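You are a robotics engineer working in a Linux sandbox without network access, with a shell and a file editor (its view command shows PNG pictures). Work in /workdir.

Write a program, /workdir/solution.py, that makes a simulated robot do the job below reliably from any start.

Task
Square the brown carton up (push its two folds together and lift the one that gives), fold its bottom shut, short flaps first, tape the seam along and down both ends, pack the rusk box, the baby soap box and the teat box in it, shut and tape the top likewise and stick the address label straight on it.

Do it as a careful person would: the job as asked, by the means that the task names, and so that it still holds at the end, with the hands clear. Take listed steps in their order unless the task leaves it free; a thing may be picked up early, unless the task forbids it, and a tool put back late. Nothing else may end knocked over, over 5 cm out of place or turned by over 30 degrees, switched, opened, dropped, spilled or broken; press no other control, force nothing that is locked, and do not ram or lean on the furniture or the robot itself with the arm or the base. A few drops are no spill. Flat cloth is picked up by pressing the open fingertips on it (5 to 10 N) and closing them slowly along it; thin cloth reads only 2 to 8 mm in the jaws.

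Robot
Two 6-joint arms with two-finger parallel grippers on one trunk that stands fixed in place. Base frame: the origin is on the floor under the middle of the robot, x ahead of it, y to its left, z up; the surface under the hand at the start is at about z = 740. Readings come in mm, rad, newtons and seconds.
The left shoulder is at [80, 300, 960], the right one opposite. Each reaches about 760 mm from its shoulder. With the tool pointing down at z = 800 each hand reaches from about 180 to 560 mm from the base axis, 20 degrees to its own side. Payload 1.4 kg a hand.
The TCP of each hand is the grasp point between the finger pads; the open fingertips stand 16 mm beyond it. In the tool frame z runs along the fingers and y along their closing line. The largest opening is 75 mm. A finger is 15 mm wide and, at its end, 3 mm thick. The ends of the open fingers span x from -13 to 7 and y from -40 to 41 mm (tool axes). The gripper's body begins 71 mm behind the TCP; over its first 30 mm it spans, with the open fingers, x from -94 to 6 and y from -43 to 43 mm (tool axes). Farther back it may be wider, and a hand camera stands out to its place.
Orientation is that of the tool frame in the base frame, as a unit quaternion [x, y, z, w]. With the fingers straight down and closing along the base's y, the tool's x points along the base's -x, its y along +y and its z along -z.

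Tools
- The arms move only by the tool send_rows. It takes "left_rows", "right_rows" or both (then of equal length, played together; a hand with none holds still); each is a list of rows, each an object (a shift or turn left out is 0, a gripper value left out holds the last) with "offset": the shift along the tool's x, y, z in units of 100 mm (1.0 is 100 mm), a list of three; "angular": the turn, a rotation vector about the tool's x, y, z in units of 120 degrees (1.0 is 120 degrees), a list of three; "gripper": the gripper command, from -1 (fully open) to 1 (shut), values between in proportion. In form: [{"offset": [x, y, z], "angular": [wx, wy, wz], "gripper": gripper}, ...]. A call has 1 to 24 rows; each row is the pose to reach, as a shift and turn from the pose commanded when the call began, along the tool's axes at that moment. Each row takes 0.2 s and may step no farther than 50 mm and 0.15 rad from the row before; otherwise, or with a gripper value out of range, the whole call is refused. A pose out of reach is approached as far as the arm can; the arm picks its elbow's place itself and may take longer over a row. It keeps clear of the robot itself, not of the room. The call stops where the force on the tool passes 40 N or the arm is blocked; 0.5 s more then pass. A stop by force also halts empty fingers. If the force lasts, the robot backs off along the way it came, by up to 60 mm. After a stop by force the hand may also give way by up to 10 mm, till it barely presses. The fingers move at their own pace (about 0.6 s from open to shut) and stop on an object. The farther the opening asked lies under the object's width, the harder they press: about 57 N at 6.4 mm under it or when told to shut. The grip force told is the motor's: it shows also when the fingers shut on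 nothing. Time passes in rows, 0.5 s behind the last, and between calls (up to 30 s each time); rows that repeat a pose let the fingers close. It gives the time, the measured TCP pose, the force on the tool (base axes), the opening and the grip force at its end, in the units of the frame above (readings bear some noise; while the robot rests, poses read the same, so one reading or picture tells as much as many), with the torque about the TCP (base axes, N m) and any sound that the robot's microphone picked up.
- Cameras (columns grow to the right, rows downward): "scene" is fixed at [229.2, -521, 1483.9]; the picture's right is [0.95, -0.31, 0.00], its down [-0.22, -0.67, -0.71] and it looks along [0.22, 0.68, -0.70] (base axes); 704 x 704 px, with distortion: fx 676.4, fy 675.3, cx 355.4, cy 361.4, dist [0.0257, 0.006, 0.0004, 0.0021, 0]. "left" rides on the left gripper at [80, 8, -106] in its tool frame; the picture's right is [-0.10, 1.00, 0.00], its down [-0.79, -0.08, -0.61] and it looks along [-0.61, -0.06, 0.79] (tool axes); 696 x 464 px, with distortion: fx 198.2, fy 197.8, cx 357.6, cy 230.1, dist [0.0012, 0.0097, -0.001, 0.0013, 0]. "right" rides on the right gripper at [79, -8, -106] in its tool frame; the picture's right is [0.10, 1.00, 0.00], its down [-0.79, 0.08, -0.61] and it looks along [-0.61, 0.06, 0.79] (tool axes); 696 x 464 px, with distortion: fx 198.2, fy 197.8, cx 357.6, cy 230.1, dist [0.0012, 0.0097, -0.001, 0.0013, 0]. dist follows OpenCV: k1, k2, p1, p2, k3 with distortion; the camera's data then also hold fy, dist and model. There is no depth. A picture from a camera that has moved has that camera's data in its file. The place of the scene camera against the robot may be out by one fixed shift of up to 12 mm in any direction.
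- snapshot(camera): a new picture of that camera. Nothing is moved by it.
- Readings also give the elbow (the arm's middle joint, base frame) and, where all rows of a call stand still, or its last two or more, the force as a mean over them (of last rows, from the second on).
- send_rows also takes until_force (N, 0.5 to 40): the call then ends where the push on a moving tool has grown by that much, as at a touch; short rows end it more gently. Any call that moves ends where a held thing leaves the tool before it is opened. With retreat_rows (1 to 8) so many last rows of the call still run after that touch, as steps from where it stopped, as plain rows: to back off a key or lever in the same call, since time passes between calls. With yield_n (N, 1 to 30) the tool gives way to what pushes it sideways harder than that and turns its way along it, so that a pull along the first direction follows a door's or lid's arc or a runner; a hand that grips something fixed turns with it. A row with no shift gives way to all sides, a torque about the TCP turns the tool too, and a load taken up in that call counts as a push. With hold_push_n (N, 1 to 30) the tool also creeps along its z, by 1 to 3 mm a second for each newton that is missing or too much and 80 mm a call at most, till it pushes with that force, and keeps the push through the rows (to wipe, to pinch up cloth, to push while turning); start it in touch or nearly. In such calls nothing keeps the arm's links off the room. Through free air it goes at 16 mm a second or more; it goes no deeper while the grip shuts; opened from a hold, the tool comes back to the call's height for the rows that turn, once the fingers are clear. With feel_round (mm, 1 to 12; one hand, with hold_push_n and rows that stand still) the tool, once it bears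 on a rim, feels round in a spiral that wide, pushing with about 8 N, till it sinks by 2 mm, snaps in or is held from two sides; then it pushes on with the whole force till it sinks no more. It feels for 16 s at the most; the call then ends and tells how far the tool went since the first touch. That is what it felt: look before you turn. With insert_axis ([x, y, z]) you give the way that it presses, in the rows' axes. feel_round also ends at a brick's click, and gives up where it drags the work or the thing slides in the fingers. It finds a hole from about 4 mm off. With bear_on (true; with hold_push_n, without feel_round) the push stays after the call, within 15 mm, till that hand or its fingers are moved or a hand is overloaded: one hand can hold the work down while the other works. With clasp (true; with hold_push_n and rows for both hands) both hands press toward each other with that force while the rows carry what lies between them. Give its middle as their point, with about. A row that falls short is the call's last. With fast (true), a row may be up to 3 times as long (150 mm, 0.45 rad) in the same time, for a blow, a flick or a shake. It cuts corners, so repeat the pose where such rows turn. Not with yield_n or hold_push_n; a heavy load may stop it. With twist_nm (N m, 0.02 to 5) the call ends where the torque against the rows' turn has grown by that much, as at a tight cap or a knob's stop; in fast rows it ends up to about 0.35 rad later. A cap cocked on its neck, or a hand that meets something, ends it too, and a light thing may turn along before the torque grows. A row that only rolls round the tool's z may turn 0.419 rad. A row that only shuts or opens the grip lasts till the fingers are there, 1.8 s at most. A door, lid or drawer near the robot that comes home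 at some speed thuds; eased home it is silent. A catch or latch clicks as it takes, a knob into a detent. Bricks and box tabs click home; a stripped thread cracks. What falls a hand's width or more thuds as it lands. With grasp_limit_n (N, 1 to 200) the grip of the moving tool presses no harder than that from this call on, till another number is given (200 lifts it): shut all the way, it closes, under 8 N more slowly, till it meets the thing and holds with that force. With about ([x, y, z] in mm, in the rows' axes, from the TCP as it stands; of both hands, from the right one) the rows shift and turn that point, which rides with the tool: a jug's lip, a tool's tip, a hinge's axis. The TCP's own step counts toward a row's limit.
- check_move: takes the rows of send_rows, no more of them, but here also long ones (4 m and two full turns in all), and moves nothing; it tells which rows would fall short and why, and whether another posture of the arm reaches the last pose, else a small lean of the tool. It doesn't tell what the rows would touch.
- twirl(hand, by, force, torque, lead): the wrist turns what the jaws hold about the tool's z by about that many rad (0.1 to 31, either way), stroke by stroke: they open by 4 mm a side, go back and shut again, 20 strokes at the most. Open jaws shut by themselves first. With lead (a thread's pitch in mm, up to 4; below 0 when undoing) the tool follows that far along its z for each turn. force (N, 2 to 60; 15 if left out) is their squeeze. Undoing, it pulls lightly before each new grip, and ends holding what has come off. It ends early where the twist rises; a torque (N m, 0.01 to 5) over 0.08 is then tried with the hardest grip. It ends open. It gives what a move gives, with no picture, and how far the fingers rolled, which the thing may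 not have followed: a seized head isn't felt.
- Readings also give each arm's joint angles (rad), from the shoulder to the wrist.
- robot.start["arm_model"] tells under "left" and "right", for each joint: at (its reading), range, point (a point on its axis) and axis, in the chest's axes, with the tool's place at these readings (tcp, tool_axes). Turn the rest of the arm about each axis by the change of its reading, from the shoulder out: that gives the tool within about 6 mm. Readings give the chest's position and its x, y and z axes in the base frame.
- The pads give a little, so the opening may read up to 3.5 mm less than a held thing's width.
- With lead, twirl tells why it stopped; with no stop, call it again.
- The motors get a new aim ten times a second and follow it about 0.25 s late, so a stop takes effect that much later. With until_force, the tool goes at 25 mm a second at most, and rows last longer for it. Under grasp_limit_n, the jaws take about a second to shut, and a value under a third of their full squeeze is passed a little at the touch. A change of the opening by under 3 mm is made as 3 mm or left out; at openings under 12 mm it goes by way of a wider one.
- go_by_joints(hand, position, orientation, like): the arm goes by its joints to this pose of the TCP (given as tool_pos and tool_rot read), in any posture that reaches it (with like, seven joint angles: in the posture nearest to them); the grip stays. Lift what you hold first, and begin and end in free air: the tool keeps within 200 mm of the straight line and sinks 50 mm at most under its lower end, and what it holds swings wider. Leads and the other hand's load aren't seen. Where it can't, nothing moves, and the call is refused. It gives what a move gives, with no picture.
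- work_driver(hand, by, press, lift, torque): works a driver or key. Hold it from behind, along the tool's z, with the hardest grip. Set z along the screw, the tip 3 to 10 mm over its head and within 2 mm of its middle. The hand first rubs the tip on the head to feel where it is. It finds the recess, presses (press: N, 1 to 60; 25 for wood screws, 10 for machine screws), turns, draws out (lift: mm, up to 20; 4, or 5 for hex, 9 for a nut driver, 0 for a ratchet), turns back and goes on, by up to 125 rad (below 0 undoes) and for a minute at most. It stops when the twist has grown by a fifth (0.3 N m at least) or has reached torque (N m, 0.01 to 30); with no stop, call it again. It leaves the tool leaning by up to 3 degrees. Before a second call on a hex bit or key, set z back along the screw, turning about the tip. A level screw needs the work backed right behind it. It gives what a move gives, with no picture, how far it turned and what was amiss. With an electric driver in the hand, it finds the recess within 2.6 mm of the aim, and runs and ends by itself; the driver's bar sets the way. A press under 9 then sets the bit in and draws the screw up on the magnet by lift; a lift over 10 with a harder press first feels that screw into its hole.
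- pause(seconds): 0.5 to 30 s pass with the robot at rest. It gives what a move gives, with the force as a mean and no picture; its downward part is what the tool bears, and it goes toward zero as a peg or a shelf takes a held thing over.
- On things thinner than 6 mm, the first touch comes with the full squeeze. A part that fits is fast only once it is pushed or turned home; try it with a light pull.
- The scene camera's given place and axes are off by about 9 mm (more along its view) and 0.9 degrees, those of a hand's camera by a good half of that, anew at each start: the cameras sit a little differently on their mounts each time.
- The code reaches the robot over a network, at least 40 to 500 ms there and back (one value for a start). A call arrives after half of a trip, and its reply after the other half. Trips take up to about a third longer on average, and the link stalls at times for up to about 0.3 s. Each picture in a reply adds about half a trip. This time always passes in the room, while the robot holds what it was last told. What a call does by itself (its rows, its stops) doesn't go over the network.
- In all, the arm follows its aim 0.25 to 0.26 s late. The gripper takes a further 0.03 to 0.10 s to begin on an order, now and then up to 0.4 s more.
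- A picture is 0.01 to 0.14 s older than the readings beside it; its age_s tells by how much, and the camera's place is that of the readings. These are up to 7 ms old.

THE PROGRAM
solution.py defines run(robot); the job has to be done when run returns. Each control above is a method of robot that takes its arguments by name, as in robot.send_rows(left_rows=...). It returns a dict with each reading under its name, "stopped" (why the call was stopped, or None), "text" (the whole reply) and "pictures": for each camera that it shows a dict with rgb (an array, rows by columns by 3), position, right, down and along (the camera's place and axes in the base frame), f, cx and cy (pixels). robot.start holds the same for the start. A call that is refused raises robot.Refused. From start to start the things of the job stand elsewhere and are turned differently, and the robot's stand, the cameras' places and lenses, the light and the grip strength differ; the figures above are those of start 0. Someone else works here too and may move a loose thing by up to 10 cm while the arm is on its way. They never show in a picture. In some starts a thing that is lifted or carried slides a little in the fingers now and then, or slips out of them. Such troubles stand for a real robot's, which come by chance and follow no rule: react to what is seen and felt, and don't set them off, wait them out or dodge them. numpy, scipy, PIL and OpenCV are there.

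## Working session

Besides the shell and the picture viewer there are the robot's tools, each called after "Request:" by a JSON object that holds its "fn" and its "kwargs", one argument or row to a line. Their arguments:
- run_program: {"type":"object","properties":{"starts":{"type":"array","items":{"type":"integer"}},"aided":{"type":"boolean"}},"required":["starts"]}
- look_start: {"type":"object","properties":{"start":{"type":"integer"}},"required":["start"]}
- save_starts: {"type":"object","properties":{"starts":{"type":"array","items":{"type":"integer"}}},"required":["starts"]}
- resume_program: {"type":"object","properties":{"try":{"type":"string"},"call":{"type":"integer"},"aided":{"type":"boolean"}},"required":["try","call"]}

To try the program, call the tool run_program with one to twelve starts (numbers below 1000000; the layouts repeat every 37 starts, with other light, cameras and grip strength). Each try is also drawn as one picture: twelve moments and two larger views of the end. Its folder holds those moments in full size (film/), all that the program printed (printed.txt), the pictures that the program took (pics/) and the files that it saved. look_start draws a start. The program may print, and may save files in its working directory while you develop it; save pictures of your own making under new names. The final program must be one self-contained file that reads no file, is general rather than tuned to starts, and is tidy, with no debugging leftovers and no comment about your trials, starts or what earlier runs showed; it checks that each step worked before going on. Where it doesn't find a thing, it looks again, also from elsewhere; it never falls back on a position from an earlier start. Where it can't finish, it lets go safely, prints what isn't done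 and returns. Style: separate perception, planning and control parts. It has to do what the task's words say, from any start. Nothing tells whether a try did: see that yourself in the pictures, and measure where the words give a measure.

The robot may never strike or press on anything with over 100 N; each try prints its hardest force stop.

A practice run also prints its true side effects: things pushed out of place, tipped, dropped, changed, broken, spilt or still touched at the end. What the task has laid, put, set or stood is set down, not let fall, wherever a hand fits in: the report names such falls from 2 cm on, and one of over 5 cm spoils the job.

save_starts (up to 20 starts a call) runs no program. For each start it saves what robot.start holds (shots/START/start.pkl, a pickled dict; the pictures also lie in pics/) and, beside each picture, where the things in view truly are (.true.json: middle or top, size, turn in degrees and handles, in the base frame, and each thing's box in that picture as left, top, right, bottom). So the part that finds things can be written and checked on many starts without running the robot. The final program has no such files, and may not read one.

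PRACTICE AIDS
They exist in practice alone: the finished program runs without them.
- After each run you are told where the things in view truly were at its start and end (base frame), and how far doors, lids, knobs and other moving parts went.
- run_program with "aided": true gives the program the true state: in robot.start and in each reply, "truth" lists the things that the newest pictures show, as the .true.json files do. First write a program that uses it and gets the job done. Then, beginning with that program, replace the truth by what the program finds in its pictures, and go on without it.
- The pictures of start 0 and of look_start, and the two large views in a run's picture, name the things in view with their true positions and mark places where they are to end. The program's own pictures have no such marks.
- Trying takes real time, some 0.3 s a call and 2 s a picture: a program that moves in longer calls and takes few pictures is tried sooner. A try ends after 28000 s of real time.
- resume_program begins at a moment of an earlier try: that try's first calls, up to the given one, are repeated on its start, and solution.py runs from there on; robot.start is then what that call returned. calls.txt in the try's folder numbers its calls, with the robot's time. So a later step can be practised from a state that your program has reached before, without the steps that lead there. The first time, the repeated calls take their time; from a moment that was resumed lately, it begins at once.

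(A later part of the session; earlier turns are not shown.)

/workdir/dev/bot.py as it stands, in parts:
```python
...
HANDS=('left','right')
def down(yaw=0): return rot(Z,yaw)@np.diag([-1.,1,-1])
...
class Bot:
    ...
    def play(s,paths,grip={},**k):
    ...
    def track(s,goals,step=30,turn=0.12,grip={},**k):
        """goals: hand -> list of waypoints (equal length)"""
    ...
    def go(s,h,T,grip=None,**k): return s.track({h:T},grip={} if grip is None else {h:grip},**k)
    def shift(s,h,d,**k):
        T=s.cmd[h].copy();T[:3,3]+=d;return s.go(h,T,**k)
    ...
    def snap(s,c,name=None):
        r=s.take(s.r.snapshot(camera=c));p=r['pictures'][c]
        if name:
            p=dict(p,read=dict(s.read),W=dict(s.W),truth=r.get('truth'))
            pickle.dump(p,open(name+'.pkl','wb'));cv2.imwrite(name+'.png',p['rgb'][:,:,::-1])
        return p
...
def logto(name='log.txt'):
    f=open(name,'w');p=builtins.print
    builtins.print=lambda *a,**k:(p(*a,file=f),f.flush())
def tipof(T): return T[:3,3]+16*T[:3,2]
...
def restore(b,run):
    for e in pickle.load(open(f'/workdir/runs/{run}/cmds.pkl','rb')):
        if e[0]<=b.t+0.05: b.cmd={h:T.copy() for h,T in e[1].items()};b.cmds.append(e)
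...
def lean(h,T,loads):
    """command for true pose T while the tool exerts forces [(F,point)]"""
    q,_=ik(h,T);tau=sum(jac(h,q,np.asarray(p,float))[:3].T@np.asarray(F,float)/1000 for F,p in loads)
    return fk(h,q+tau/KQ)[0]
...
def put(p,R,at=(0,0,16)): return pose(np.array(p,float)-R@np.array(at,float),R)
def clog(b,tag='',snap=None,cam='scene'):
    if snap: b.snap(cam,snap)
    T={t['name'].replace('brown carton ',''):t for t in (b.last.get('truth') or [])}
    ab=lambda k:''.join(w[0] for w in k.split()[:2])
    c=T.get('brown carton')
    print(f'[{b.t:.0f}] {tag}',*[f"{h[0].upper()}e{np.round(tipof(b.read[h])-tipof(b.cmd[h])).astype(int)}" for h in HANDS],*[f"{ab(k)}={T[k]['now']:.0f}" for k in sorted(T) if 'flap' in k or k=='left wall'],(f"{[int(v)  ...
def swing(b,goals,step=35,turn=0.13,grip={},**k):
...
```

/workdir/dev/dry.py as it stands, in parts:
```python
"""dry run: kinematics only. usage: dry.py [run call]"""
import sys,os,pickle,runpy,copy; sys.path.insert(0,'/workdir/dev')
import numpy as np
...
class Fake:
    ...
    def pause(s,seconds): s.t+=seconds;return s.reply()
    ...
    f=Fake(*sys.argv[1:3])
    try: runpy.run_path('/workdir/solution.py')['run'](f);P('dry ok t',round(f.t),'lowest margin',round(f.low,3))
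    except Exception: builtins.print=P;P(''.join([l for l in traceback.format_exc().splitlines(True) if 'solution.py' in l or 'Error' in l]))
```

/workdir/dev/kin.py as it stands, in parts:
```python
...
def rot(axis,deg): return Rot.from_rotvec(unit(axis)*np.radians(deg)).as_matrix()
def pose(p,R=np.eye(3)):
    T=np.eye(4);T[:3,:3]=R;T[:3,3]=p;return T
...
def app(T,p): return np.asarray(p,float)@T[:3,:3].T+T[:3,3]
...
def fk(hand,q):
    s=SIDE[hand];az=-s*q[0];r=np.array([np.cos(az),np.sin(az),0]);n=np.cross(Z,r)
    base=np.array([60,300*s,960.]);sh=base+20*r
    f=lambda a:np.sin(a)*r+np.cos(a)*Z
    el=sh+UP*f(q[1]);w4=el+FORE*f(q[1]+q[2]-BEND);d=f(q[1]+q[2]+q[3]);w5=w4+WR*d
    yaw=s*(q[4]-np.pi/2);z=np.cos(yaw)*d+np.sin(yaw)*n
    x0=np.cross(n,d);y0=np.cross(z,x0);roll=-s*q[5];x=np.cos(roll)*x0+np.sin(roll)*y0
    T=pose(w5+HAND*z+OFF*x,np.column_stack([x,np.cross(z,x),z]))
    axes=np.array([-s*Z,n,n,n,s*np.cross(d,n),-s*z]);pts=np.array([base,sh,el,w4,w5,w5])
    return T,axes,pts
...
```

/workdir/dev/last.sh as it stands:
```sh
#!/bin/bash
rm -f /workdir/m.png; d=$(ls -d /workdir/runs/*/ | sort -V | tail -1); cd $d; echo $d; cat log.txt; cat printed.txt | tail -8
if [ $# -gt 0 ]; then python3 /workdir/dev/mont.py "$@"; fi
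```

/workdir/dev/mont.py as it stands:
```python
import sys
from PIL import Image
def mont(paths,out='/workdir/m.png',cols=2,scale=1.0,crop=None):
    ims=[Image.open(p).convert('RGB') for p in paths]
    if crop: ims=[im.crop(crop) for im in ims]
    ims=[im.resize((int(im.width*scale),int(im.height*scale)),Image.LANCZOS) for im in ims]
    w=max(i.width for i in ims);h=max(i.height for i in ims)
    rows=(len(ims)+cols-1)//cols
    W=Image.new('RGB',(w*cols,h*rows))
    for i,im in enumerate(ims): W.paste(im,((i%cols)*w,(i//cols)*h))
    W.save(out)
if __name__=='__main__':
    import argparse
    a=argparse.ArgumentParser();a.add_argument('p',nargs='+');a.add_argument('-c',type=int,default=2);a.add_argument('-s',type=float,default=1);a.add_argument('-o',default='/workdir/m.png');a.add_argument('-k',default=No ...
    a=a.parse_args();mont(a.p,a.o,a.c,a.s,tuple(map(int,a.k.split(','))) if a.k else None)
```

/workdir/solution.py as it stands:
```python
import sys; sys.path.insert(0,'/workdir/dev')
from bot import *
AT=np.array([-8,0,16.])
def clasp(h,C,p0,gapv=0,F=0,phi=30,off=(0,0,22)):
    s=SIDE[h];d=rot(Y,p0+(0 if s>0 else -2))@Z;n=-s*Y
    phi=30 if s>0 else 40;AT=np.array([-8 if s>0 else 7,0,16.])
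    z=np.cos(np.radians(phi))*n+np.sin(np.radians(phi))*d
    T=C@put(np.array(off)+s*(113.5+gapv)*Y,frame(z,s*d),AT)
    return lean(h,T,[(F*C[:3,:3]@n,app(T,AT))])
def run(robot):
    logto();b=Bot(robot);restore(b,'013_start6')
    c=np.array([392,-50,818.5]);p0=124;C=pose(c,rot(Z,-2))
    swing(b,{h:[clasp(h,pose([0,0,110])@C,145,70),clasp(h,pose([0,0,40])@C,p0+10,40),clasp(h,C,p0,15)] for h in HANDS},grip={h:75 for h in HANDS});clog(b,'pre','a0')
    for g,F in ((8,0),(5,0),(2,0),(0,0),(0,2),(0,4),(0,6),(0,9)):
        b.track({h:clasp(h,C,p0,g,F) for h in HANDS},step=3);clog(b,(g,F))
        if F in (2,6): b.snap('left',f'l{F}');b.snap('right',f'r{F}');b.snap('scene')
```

View /workdir/m.png

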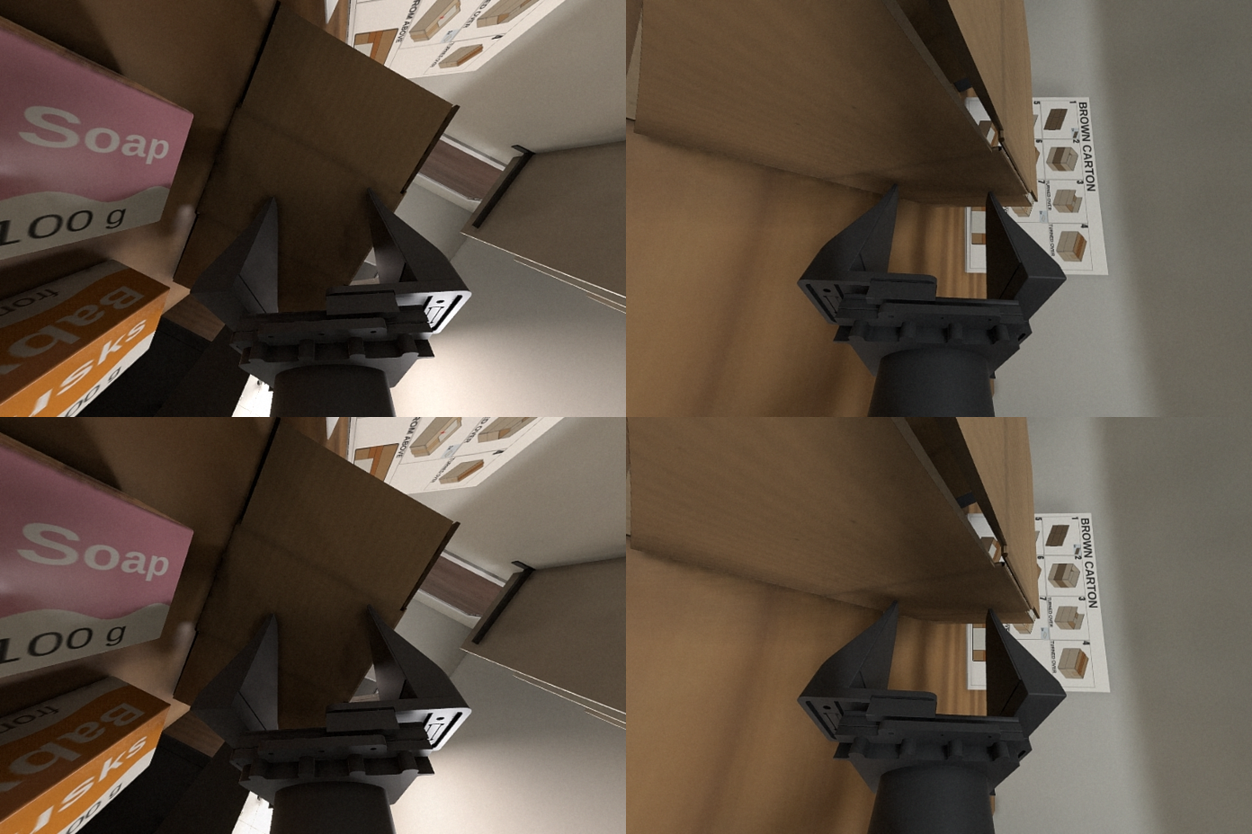

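```bash
cd /workdir; tail -2 runs/024_start6/calls.txt; python3 - <<'E'
s=open('runs/022_start6/solution.py').read()
a=s.index("    swing(b,");i=s.index("    e=np.array")
s=s[:a]+"    F=9\n"+s[i:]
s=s.replace("restore(b,'013_start6')","restore(b,'024_start6')")
s=s.replace("    b.track({h:clasp(h,mid(0),p0,0,F) for h in HANDS},step=3);clog(b,'lift')","    for z in (4,8,14): b.track({h:clasp(h,pose([0,0,z])@C,p0,0,F) for h in HANDS},step=2);clog(b,z)")
s=s.replace("return pose(m,rot(Y,90*f))","return pose(m,rot(Z,-2)@rot(Y,90*f))").replace("E=pose(e,rot(Y,90))","E=pose(e,rot(Z,-2)@rot(Y,90))")
open('solution.py','w').write(s)
E
python3 dev/dry.py 024_start6 70
```

```text
69 109.9 s snapshot
70 111.4 s send_rows
dry ok t 131 lowest margin 0.187
```

Request:
{"fn": "resume_program", "kwargs": {
  "try": "runs/024_start6",
  "call": 70,
  "aided": true
}}

```text
start 6: the program ran to its end; ended at 133 s after 11 calls; force stops 0; side effects: carton left top is still touched; picture: runs/025_start6/film.png
truly, at the start (base frame, mm): brown carton middle [386.0, -45.0, 742.0], turned -90.0 degrees; rusk box middle [286.0, 178.0, 760.0], turned -86.0 degrees; brown carton inside top [341.0, -45.0, 818.0], turned -90.0 degrees; baby soap box middle [391.0, 177.0, 756.0], turned -88.0 degrees; teat box middle [388.0, 361.0, 760.0], turned -171.0 degrees; address label middle [520.0, 190.0, 815.0], turned -90.0 degrees; brown carton left bottom flap middle [301.0, -10.0, 748.0], turned to 0.0 degrees (shut 90.0, open 0.0); brown carton front bottom flap middle [297.0, -45.0, 742.0], turned to 0.0 degrees (shut 90.0, open 0.0); brown carton left wall middle [386.0, -10.0, 748.0], turned to 2.0 degrees (shut 90.0, open 0.0); brown carton back bottom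 flap middle [297.0, -195.0, 751.0], turned to 0.0 degrees (shut 90.0, open 0.0); brown carton back wall middle [386.0, -195.0, 751.0], turned to 178.0 degrees (shut 90.0, open 0.0); brown carton left top flap middle [471.0, -10.0, 748.0], turned to 0.0 degrees (shut 90.0, open 0.0); brown carton right bottom flap middle [301.0, -230.0, 744.0], turned to -0.0 degrees (shut 90.0, open 0.0); brown carton front top flap middle [475.0, -45.0, 742.0], turned to 0.0 degrees (shut 90.0, open 0.0); brown carton right wall middle [386.0, -230.0, 744.0], turned to 2.0 degrees (shut 90.0, open 0.0); label feeder middle [546.0, 190.0, 777.0], turned -90.0 degrees
truly, at the end (base frame, mm): brown carton middle [359.0, 34.0, 742.0], turned -88.0 degrees; rusk box middle [277.0, 204.0, 760.0], turned -87.0 degrees; brown carton inside top [314.0, 33.0, 818.0], turned -88.0 degrees; baby soap box middle [389.0, 191.0, 756.0], turned -88.0 degrees; teat box middle [388.0, 361.0, 760.0], turned -171.0 degrees; address label middle [520.0, 190.0, 815.0], turned -90.0 degrees; brown carton left wall middle [356.0, 99.0, 803.0], turned to 50.8 degrees (shut 90.0, open 0.0); brown carton left top flap middle [441.0, 101.0, 803.0], turned to 1.3 degrees (shut 90.0, open 0.0); brown carton right wall middle [365.0, -124.0, 801.0], turned to 50.8 degrees (shut 90.0, open 0.0); brown carton right top flap middle [450.0, -121.0, 801.0], turned to -0.0 degrees (shut 90.0, open 0.0); brown carton left bottom flap middle [271.0, 94.0, 803.0], turned to 0.8 degrees (shut 90.0, open 0.0); brown carton back wall middle [363.0, -60.0, 862.0], turned to 129.2 degrees (shut 90.0, open 0.0); brown carton front top flap middle [447.0, 38.0, 742.0], turned to 0.0 degrees (shut 90.0, open 0.0); brown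 carton right bottom flap middle [280.0, -128.0, 801.0], turned to -0.0 degrees (shut 90.0, open 0.0); brown carton back top flap middle [451.0, -56.0, 862.0], turned to -0.4 degrees (shut 90.0, open 0.0); brown carton back bottom flap middle [274.0, -64.0, 862.0], turned to 0.1 degrees (shut 90.0, open 0.0)
truly, parts that move: brown carton left bottom flap turns from 90 (shut) to 0 (open) degrees: 0 at the start, 0 to 0.8 on the way, 0.8 at the end; brown carton front bottom flap turns from 90 (shut) to 0 (open) degrees: 0 at the start, 0 to 1.3 on the way, 1 at the end; brown carton left wall turns from 90 (shut) to 0 (open) degrees: 2 at the start, 2 to 86.8 on the way, 50.8 at the end; brown carton back bottom flap turns from 90 (shut) to 0 (open) degrees: 0 at the start, 0 to 0.1 on the way, 0.1 at the end; brown carton back wall turns from 90 (shut) to 0 (open) degrees: 178 at the start, 93.2 to 178 on the way, 129.2 at the end; brown carton left top flap turns from 90 (shut) to 0 (open) degrees: 0 at the start, 0 to 1.3 on the way, 1.3 at the end; brown carton right bottom flap turns from 90 (shut) to 0 (open) degrees: -0 at the start, -0 to -0 on the way, -0 at the end; brown carton front top flap turns from 90 (shut) to 0 (open) degrees: 0 at the start, 0 to 0.1 on the way, 0 at the end
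```

```bash
cd /workdir; dev/last.sh
```

```text
/workdir/runs/025_start6/
[113] 4 Le[ 9 10 -8] Re[ 9 -5 -5] bb=0 bt=-0 fb=1 ft=0 lb=0 lt=1 lw=87 rb=-0 rt=-0 [391, -45, 743] y-90 t0
[114] 8 Le[ 8 10 -8] Re[ 9 -5 -4] bb=0 bt=-0 fb=1 ft=0 lb=0 lt=1 lw=86 rb=-0 rt=-0 [390, -45, 744] y-90 t1
[116] 14 Le[ 8 10 -8] Re[ 9 -5 -4] bb=0 bt=-0 fb=1 ft=0 lb=0 lt=1 lw=86 rb=-0 rt=-0 [390, -44, 744] y-89 t1
[119] 0.25 Le[ 0  1 -3] Re[ 2 -1 -3] bb=0 bt=-0 fb=1 ft=0 lb=0 lt=1 lw=67 rb=-0 rt=-0 [392, -37, 771] y-88 t15
[122] 0.5 Le[ 1  1 -1] Re[1 1 1] bb=0 bt=-0 fb=1 ft=0 lb=-0 lt=1 lw=75 rb=-0 rt=-0 [384, -14, 742] y-92 t0
[124] 0.75 Le[1 0 0] Re[1 1 3] bb=0 bt=-0 fb=1 ft=0 lb=-0 lt=1 lw=75 rb=-0 rt=-0 [384, -14, 742] y-92 t0
[127] 1.0 Le[-1  0  0] Re[3 2 5] bb=0 bt=-0 fb=1 ft=0 lb=1 lt=1 lw=49 rb=-0 rt=-0 [362, 20, 742] y-88 t0
[130] down Le[-1  1  0] Re[2 2 6] bb=0 bt=-0 ft=0 lb=1 lt=1 lw=42 rb=-0 rt=-0 [359, 35, 743] y-88 t1
[132] free Le[ 1 -1  0] Re[1 2 2] bb=0 bt=-0 ft=0 lb=1 lt=1 lw=51 rb=-0 rt=-0 [359, 34, 742] y-88 t0
```

```bash
cd /workdir; cat > solution.py <<'E'
import sys; sys.path.insert(0,'/workdir/dev')
from bot import *
def run(robot):
    logto();b=Bot(robot);h='right'
    for name,R,at,w in (('down open',down(0),(0,0,16),75),('+x10',rot(Y,-10)@down(0),(7,0,16),75),('+x35',rot(Y,-35)@down(0),(7,0,16),75),('-x25',rot(Y,25)@down(0),(-8,0,16),75),('side30',rot(X,30)@down(0),(0,0,16),0),('+x35shut',rot(Y,-35)@down(0),(7,0,16),0)):
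        b.snap('scene');c=b.truth['back wall']['centre']
        p=np.array([c[0]+15,c[1]+10,752.5]);T=lambda d,F=0:lean(h,put(p+d,R,at),[(-F*Z,p+d)])
        swing(b,{h:T(50*Z)},grip={h:w});b.go(h,[T(10*Z)],step=10);b.go(h,T(0*Z,10),step=2)
        a=X if name=='side30' else Y
        e=lambda:tipof(b.read[h]).round(1)
        p0=e();out=[]
        for s in (8,-8):
            b.go(h,T(s*a,10),step=2);out+=[s,e()-p0,b.F[h]]
        print(name,p0,*out,b.truth['back wall']['centre'])
        b.shift(h,[0,0,50])
E
python3 dev/dry.py | grep -v table
```

```text
line 8 m0.05 {}
dry ok t 76 lowest margin 0.045
```

Request:
{"fn": "run_program", "kwargs": {
  "starts": [6],
  "aided": true
}}

```text
start 6: the program ran to its end; ended at 81 s after 42 calls; force stops 0; side effects: none; picture: runs/026_start6/film.png
truly, at the start (base frame, mm): brown carton middle [386.0, -45.0, 742.0], turned -90.0 degrees; rusk box middle [286.0, 178.0, 760.0], turned -86.0 degrees; brown carton inside top [341.0, -45.0, 818.0], turned -90.0 degrees; baby soap box middle [391.0, 177.0, 756.0], turned -88.0 degrees; teat box middle [388.0, 361.0, 760.0], turned -171.0 degrees; address label middle [520.0, 190.0, 815.0], turned -90.0 degrees; brown carton left bottom flap middle [301.0, -10.0, 748.0], turned to 0.0 degrees (shut 90.0, open 0.0); brown carton front bottom flap middle [297.0, -45.0, 742.0], turned to 0.0 degrees (shut 90.0, open 0.0); brown carton left wall middle [386.0, -10.0, 748.0], turned to 2.0 degrees (shut 90.0, open 0.0); brown carton back bottom flap middle [297.0, -195.0, 751.0], turned to 0.0 degrees (shut 90.0, open 0.0); brown carton back wall middle [386.0, -195.0, 751.0], turned to 178.0 degrees (shut 90.0, open 0.0); brown carton left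 top flap middle [471.0, -10.0, 748.0], turned to 0.0 degrees (shut 90.0, open 0.0); brown carton right bottom flap middle [301.0, -230.0, 744.0], turned to -0.0 degrees (shut 90.0, open 0.0); brown carton front top flap middle [475.0, -45.0, 742.0], turned to 0.0 degrees (shut 90.0, open 0.0); brown carton right wall middle [386.0, -230.0, 744.0], turned to 2.0 degrees (shut 90.0, open 0.0); label feeder middle [546.0, 190.0, 777.0], turned -90.0 degrees
truly, at the end (base frame, mm): brown carton middle [387.0, -46.0, 742.0], turned -91.0 degrees; rusk box middle [286.0, 178.0, 760.0], turned -86.0 degrees; brown carton inside top [342.0, -45.0, 819.0], turned -91.0 degrees; baby soap box middle [391.0, 177.0, 756.0], turned -88.0 degrees; teat box middle [388.0, 361.0, 760.0], turned -171.0 degrees; address label middle [520.0, 190.0, 815.0], turned -90.0 degrees; brown carton back wall middle [383.0, -196.0, 751.0], turned to 178.0 degrees (shut 90.0, open 0.0); brown carton right wall middle [383.0, -231.0, 744.0], turned to 2.0 degrees (shut 90.0, open 0.0); brown carton back bottom flap middle [294.0, -194.0, 751.0], turned to 0.0 degrees (shut 90.0, open 0.0); brown carton right bottom flap middle [298.0, -229.0, 744.0], turned to 0.0 degrees (shut 90.0, open 0.0); brown carton back top flap middle [472.0, -198.0, 751.0], turned to 0.0 degrees (shut 90.0, open 0.0); brown carton right top flap middle [467.0, -233.0, 744.0], turned to 0.0 degrees (shut 90.0, open 0.0); brown carton front bottom flap middle [298.0, -44.0, 742.0], turned to -0.0 degrees (shut 90.0, open 0.0); brown carton front top flap middle [475.0, -48.0, 742.0], turned to -0.0 degrees (shut 90.0, open 0.0); brown carton left wall middle [387.0, -11.0, 748.0], turned to 2.0 degrees (shut 90.0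, open 0.0); brown carton left bottom flap middle [302.0, -9.0, 748.0], turned to 0.0 degrees (shut 90.0, open 0.0)
truly, parts that move: brown carton left bottom flap turns from 90 (shut) to 0 (open) degrees: 0 at the start, 0 to 0 on the way, 0 at the end; brown carton front bottom flap turns from 90 (shut) to 0 (open) degrees: 0 at the start, 0 to 0 on the way, -0 at the end; brown carton left wall turns from 90 (shut) to 0 (open) degrees: 2 at the start, 2 to 2 on the way, 2 at the end; brown carton back bottom flap turns from 90 (shut) to 0 (open) degrees: 0 at the start, 0 to 0 on the way, 0 at the end; brown carton back wall turns from 90 (shut) to 0 (open) degrees: 178 at the start, 178 to 178 on the way, 178 at the end; brown carton left top flap turns from 90 (shut) to 0 (open) degrees: 0 at the start, 0 to 0 on the way, 0 at the end; brown carton right bottom flap turns from 90 (shut) to 0 (open) degrees: -0 at the start, -0 to -0 on the way, 0 at the end; brown carton front top flap turns from 90 (shut) to 0 (open) degrees: 0 at the start, 0 to 0 on the way, -0 at the end
```

```bash
cd /workdir; dev/last.sh
```

```text
/workdir/runs/026_start6/
down open [ 402.6 -185.9  751.9] 8 [-0.8  3.   0. ] [-0.5 -5.3 13.5] -8 [ 0.  -1.4 -1. ] [ 3.5  2.6 10.7] [386.0, -195.0, 751.0]
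+x10 [ 404.9 -186.1  753.3] 8 [0.  1.8 0.5] [-4.4 -5.6 13.5] -8 [ 0.8 -2.5 -0.5] [1.  0.6 7.7] [386.0, -194.0, 751.0]
+x35 [ 397.6 -186.3  754.1] 8 [-0.5  1.7  0.7] [-9.6 -8.7 28. ] -8 [ 2.4 -2.1  1.3] [-9.1 -2.6 26.6] [387.0, -194.0, 750.0]
-x25 [ 402.  -183.9  751.1] 8 [0.3 2.1 1. ] [-3.9 -5.6 11.3] -8 [-0.2 -2.2 -0.2] [6.3 2.1 9.4] [385.0, -194.0, 751.0]
side30 [ 400.7 -189.6  750.5] 8 [ 0.2 -0.1  0. ] [-5.4 -2.1 12.7] -8 [-0.6  0.1  0.1] [ 4.8 -3.4 11.3] [385.0, -195.0, 749.0]
+x35shut [ 397.  -189.5  754.8] 8 [-1.3  1.3 -1.6] [-10.9  -4.2  29.2] -8 [ 0.6 -1.8  0.5] [-9.3  0.9 23.9] [385.0, -195.0, 749.0]
```

```bash
cd /workdir; python3 - <<'E'
s=open('runs/025_start6/solution.py').read()
i=s.index("    e=np.array")
s=s[:i]+"""    def st(tag):
        T={t['name']:t for t in b.last['truth']}
        print(tag,T['brown carton left wall']['centre'],T['brown carton right wall']['centre'],*[app(b.read[h],(0,0,16)) for h in HANDS],b.F,b.t)
    b.pause();st('start')
    b.track({h:clasp(h,pose([0,0,25])@C,p0,0,F) for h in HANDS},step=13);st('lift')
    for i in range(4): b.pause();st('pause')
    b.track({h:clasp(h,C,p0,6,0) for h in HANDS},step=3);st('down')
    b.track({h:clasp(h,C,p0,0,1) for h in HANDS},step=3);st('touch')
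    r=b.play({h:[b.cmd[h]]*6 for h in HANDS},hold_push_n=8,clasp=True);st('clasp');print(r['text'][:100],r['text'][-300:])
    r=b.play({h:[pose([0,0,z])@b.cmd[h] for z in (5,10,15,20,25,30)] for h in HANDS},hold_push_n=8,clasp=True);st('lift')
    for i in range(3): b.pause();st('pause')
"""
open('solution.py','w').write(s)
E
python3 dev/dry.py 024_start6 70
```

```text
dry ok t 125 lowest margin 0.249
```

Request:
{"fn": "resume_program", "kwargs": {
  "try": "runs/024_start6",
  "call": 70,
  "aided": true
}}

```text
start 6: the program ran to its end; ended at 133 s after 13 calls; force stops 0; side effects: carton right is still touched; carton left is still touched; picture: runs/027_start6/film.png
truly, at the start (base frame, mm): brown carton middle [386.0, -45.0, 742.0], turned -90.0 degrees; rusk box middle [286.0, 178.0, 760.0], turned -86.0 degrees; brown carton inside top [341.0, -45.0, 818.0], turned -90.0 degrees; baby soap box middle [391.0, 177.0, 756.0], turned -88.0 degrees; teat box middle [388.0, 361.0, 760.0], turned -171.0 degrees; address label middle [520.0, 190.0, 815.0], turned -90.0 degrees; brown carton left bottom flap middle [301.0, -10.0, 748.0], turned to 0.0 degrees (shut 90.0, open 0.0); brown carton front bottom flap middle [297.0, -45.0, 742.0], turned to 0.0 degrees (shut 90.0, open 0.0); brown carton left wall middle [386.0, -10.0, 748.0], turned to 2.0 degrees (shut 90.0, open 0.0); brown carton back bottom flap middle [297.0, -195.0, 751.0], turned to 0.0 degrees (shut 90.0, open 0.0); brown carton back wall middle [386.0, -195.0, 751.0], turned to 178.0 degrees (shut 90.0, open 0.0); brown carton left top flap middle [471.0, -10.0, 748.0], turned to 0.0 degrees (shut 90.0, open 0.0); brown carton right bottom flap middle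 [301.0, -230.0, 744.0], turned to -0.0 degrees (shut 90.0, open 0.0); brown carton front top flap middle [475.0, -45.0, 742.0], turned to 0.0 degrees (shut 90.0, open 0.0); brown carton right wall middle [386.0, -230.0, 744.0], turned to 2.0 degrees (shut 90.0, open 0.0); label feeder middle [546.0, 190.0, 777.0], turned -90.0 degrees
truly, at the end (base frame, mm): brown carton middle [410.0, -38.0, 800.0], turned -77.0 degrees; rusk box middle [286.0, 178.0, 760.0], turned -86.0 degrees; brown carton inside top [357.0, -8.0, 865.0], turned -77.0 degrees; baby soap box middle [391.0, 177.0, 756.0], turned -88.0 degrees; teat box middle [388.0, 361.0, 760.0], turned -171.0 degrees; address label middle [520.0, 190.0, 815.0], turned -90.0 degrees; brown carton left wall middle [391.0, 45.0, 818.0], turned to 49.4 degrees (shut 90.0, open 0.0); brown carton right bottom flap middle [351.0, -160.0, 934.0], turned to -0.0 degrees (shut 90.0, open 0.0); brown carton right wall middle [434.0, -140.0, 934.0], turned to 49.4 degrees (shut 90.0, open 0.0); brown carton left top flap middle [473.0, 63.0, 817.0], turned to 1.3 degrees (shut 90.0, open 0.0); brown carton left bottom flap middle [308.0, 25.0, 818.0], turned to 0.0 degrees (shut 90.0, open 0.0); brown carton back wall middle [415.0, -57.0, 952.0], turned to 130.6 degrees (shut 90.0, open 0.0); brown carton back bottom flap middle [328.0, -78.0, 952.0], turned to 0.0 degrees (shut 90.0, open 0.0); brown carton front bottom flap middle [324.0, -58.0, 801.0], turned to 1.1 degrees (shut 90.0, open 0.0); brown carton front top flap middle [497.0, -18.0, 800.0], turned to 0.2 degrees (shut 90.0, open 0.0); brown carton right top flap middle [517.0, -121.0, 934.0], turned to -0.0 degrees (shut 90.0, open 0.0)
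truly, parts that move: brown carton left bottom flap turns from 90 (shut) to 0 (open) degrees: 0 at the start, 0 to 0 on the way, 0 at the end; brown carton front bottom flap turns from 90 (shut) to 0 (open) degrees: 0 at the start, 0 to 1.3 on the way, 1.1 at the end; brown carton left wall turns from 90 (shut) to 0 (open) degrees: 2 at the start, 2 to 86.8 on the way, 49.4 at the end; brown carton back bottom flap turns from 90 (shut) to 0 (open) degrees: 0 at the start, 0 to 0 on the way, 0 at the end; brown carton back wall turns from 90 (shut) to 0 (open) degrees: 178 at the start, 93.2 to 178 on the way, 130.6 at the end; brown carton left top flap turns from 90 (shut) to 0 (open) degrees: 0 at the start, 0 to 1.3 on the way, 1.3 at the end; brown carton right bottom flap turns from 90 (shut) to 0 (open) degrees: -0 at the start, -0 to -0 on the way, -0 at the end; brown carton front top flap turns from 90 (shut) to 0 (open) degrees: 0 at the start, 0 to 0.2 on the way, 0.2 at the end
```

```bash
cd /workdir; dev/last.sh | sed "s/array//g; s/'//g"
```

```text
/workdir/runs/027_start6/
start [390.0, 63.0, 819.0] [393.0, -160.0, 819.0] [400.4  64.8 837.6] [ 391.6 -166.   836.2] {left: ([-1.3,  5.4, -4.6]), right: ([ 1.3, -7.2, -2.5])} 112.8
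lift [386.0, 61.0, 827.0] [402.0, -159.0, 866.0] [397.3  61.1 863.7] [ 390.6 -164.   863. ] {left: ([ 1.5,  2.3, -5.9]), right: ([ 1.2, -3.1, -5.3])} 114.1
pause [384.0, 59.0, 828.0] [403.0, -158.0, 877.0] [394.7  59.  864.5] [ 388.8 -163.   864.1] {left: ([ 2. ,  2.1, -5.1]), right: ([ 1.3, -2.4, -4.5])} 115.5
pause [384.0, 59.0, 828.0] [403.0, -158.0, 877.0] [394.6  59.  864.5] [ 388.8 -163.   864.1] {left: ([ 2.1,  1.6, -5. ]), right: ([ 1.2, -2.4, -4.3])} 116.9
pause [384.0, 59.0, 828.0] [403.0, -158.0, 877.0] [394.6  59.  864.5] [ 388.8 -163.   864.1] {left: ([ 2.1,  1.8, -5. ]), right: ([ 1.4, -2.8, -4.4])} 118.3
pause [384.0, 59.0, 828.0] [403.0, -158.0, 877.0] [394.6  59.  864.5] [ 388.8 -163.   864.1] {left: ([ 2.1,  1.9, -4.9]), right: ([ 1.1, -2.5, -4.4])} 119.7
down [386.0, 64.0, 818.0] [415.0, -158.0, 818.0] [401.   72.  836.4] [ 392.7 -173.   838. ] {left: ([0.5, 0.5, 3.4]), right: ([ 0.2, -0.6,  4. ])} 123.2
touch [387.0, 64.0, 818.0] [413.0, -158.0, 818.0] [400.8  67.  836.5] [ 393.3 -167.8  837.2] {left: ([-2.9,  3.7, -1. ]), right: ([-1. , -4.1,  4. ])} 124.7
clasp [389.0, 60.0, 818.0] [403.0, -158.0, 864.0] [404.1  62.9 834.7] [ 396.7 -161.3  835.5] {left: ([-1.7,  5.3,  1. ]), right: ([ 0.2, -5.5,  3.3])} 126.8
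t: 126.8
left_tool_pos: [397.6, 76.8, 839.4]
left_tool_rot: [0.714, 0.37, -0.025, 0.594]
left_contac  0.0, 2.672, -1.114, 0.677, 1.515]
right_elbow: [231.0, -316.0, 1176.1]
left joints allow a turn about the tools z of: [0.698, -3.491]
right joints allow a turn about the tools z of: [0.524, -3.665]
chest position: [-0.0, -0.0, 960.0]
chest axes: [[1.0, 0.0, 0.0], [0.0, 1.0, 0.0], [0.0, 0.0, 1.0]]
lift [391.0, 45.0, 818.0] [434.0, -140.0, 934.0] [399.3  41.  866.3] [ 395.3 -141.6  867.9] {left: ([ 1.8,  1.7, -4.3]), right: ([ 2.3, -1.6, -5.2])} 128.9
pause [391.0, 45.0, 818.0] [434.0, -140.0, 934.0] [399.3  40.9 866.3] [ 395.3 -141.6  867.9] {left: ([ 0.7,  2. , -4.3]), right: ([ 2.4, -1.7, -4.7])} 130.3
pause [391.0, 45.0, 818.0] [434.0, -140.0, 934.0] [399.3  40.9 866.3] [ 395.3 -141.6  867.9] {left: ([ 0.5,  1.8, -4.1]), right: ([ 2.1, -2. , -4.4])} 131.7
pause [391.0, 45.0, 818.0] [434.0, -140.0, 934.0] [399.3  40.9 866.3] [ 395.3 -141.6  867.9] {left: ([ 0.5,  1.9, -4.1]), right: ([ 2.4, -1.9, -4.6])} 133.1
```

```bash
cd /workdir; ls; ls runs; wc -l dev/*.py; cat dev/last.sh
```

```text
dev
m2.png
pics
runs
shots
solution.py
start0
003_start6
004_start6
005_start6
006_start6
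007_start6
008_start6
009_start6
010_start6
011_start6
012_start6
013_start6
014_start6
015_start6
016_start6
017_start6
018_start6
019_start6
020_start6
021_start6
022_start6
023_start6
024_start6
025_start6
026_start6
027_start6
  144 dev/bot.py
   41 dev/dry.py
   72 dev/kin.py
   15 dev/mont.py
   29 dev/vis.py
   49 dev/world.py
  350 total
#!/bin/bash
rm -f /workdir/m.png; d=$(ls -d /workdir/runs/*/ | sort -V | tail -1); cd $d; echo $d; cat log.txt; cat printed.txt | tail -8
if [ $# -gt 0 ]; then python3 /workdir/dev/mont.py "$@"; fi
```

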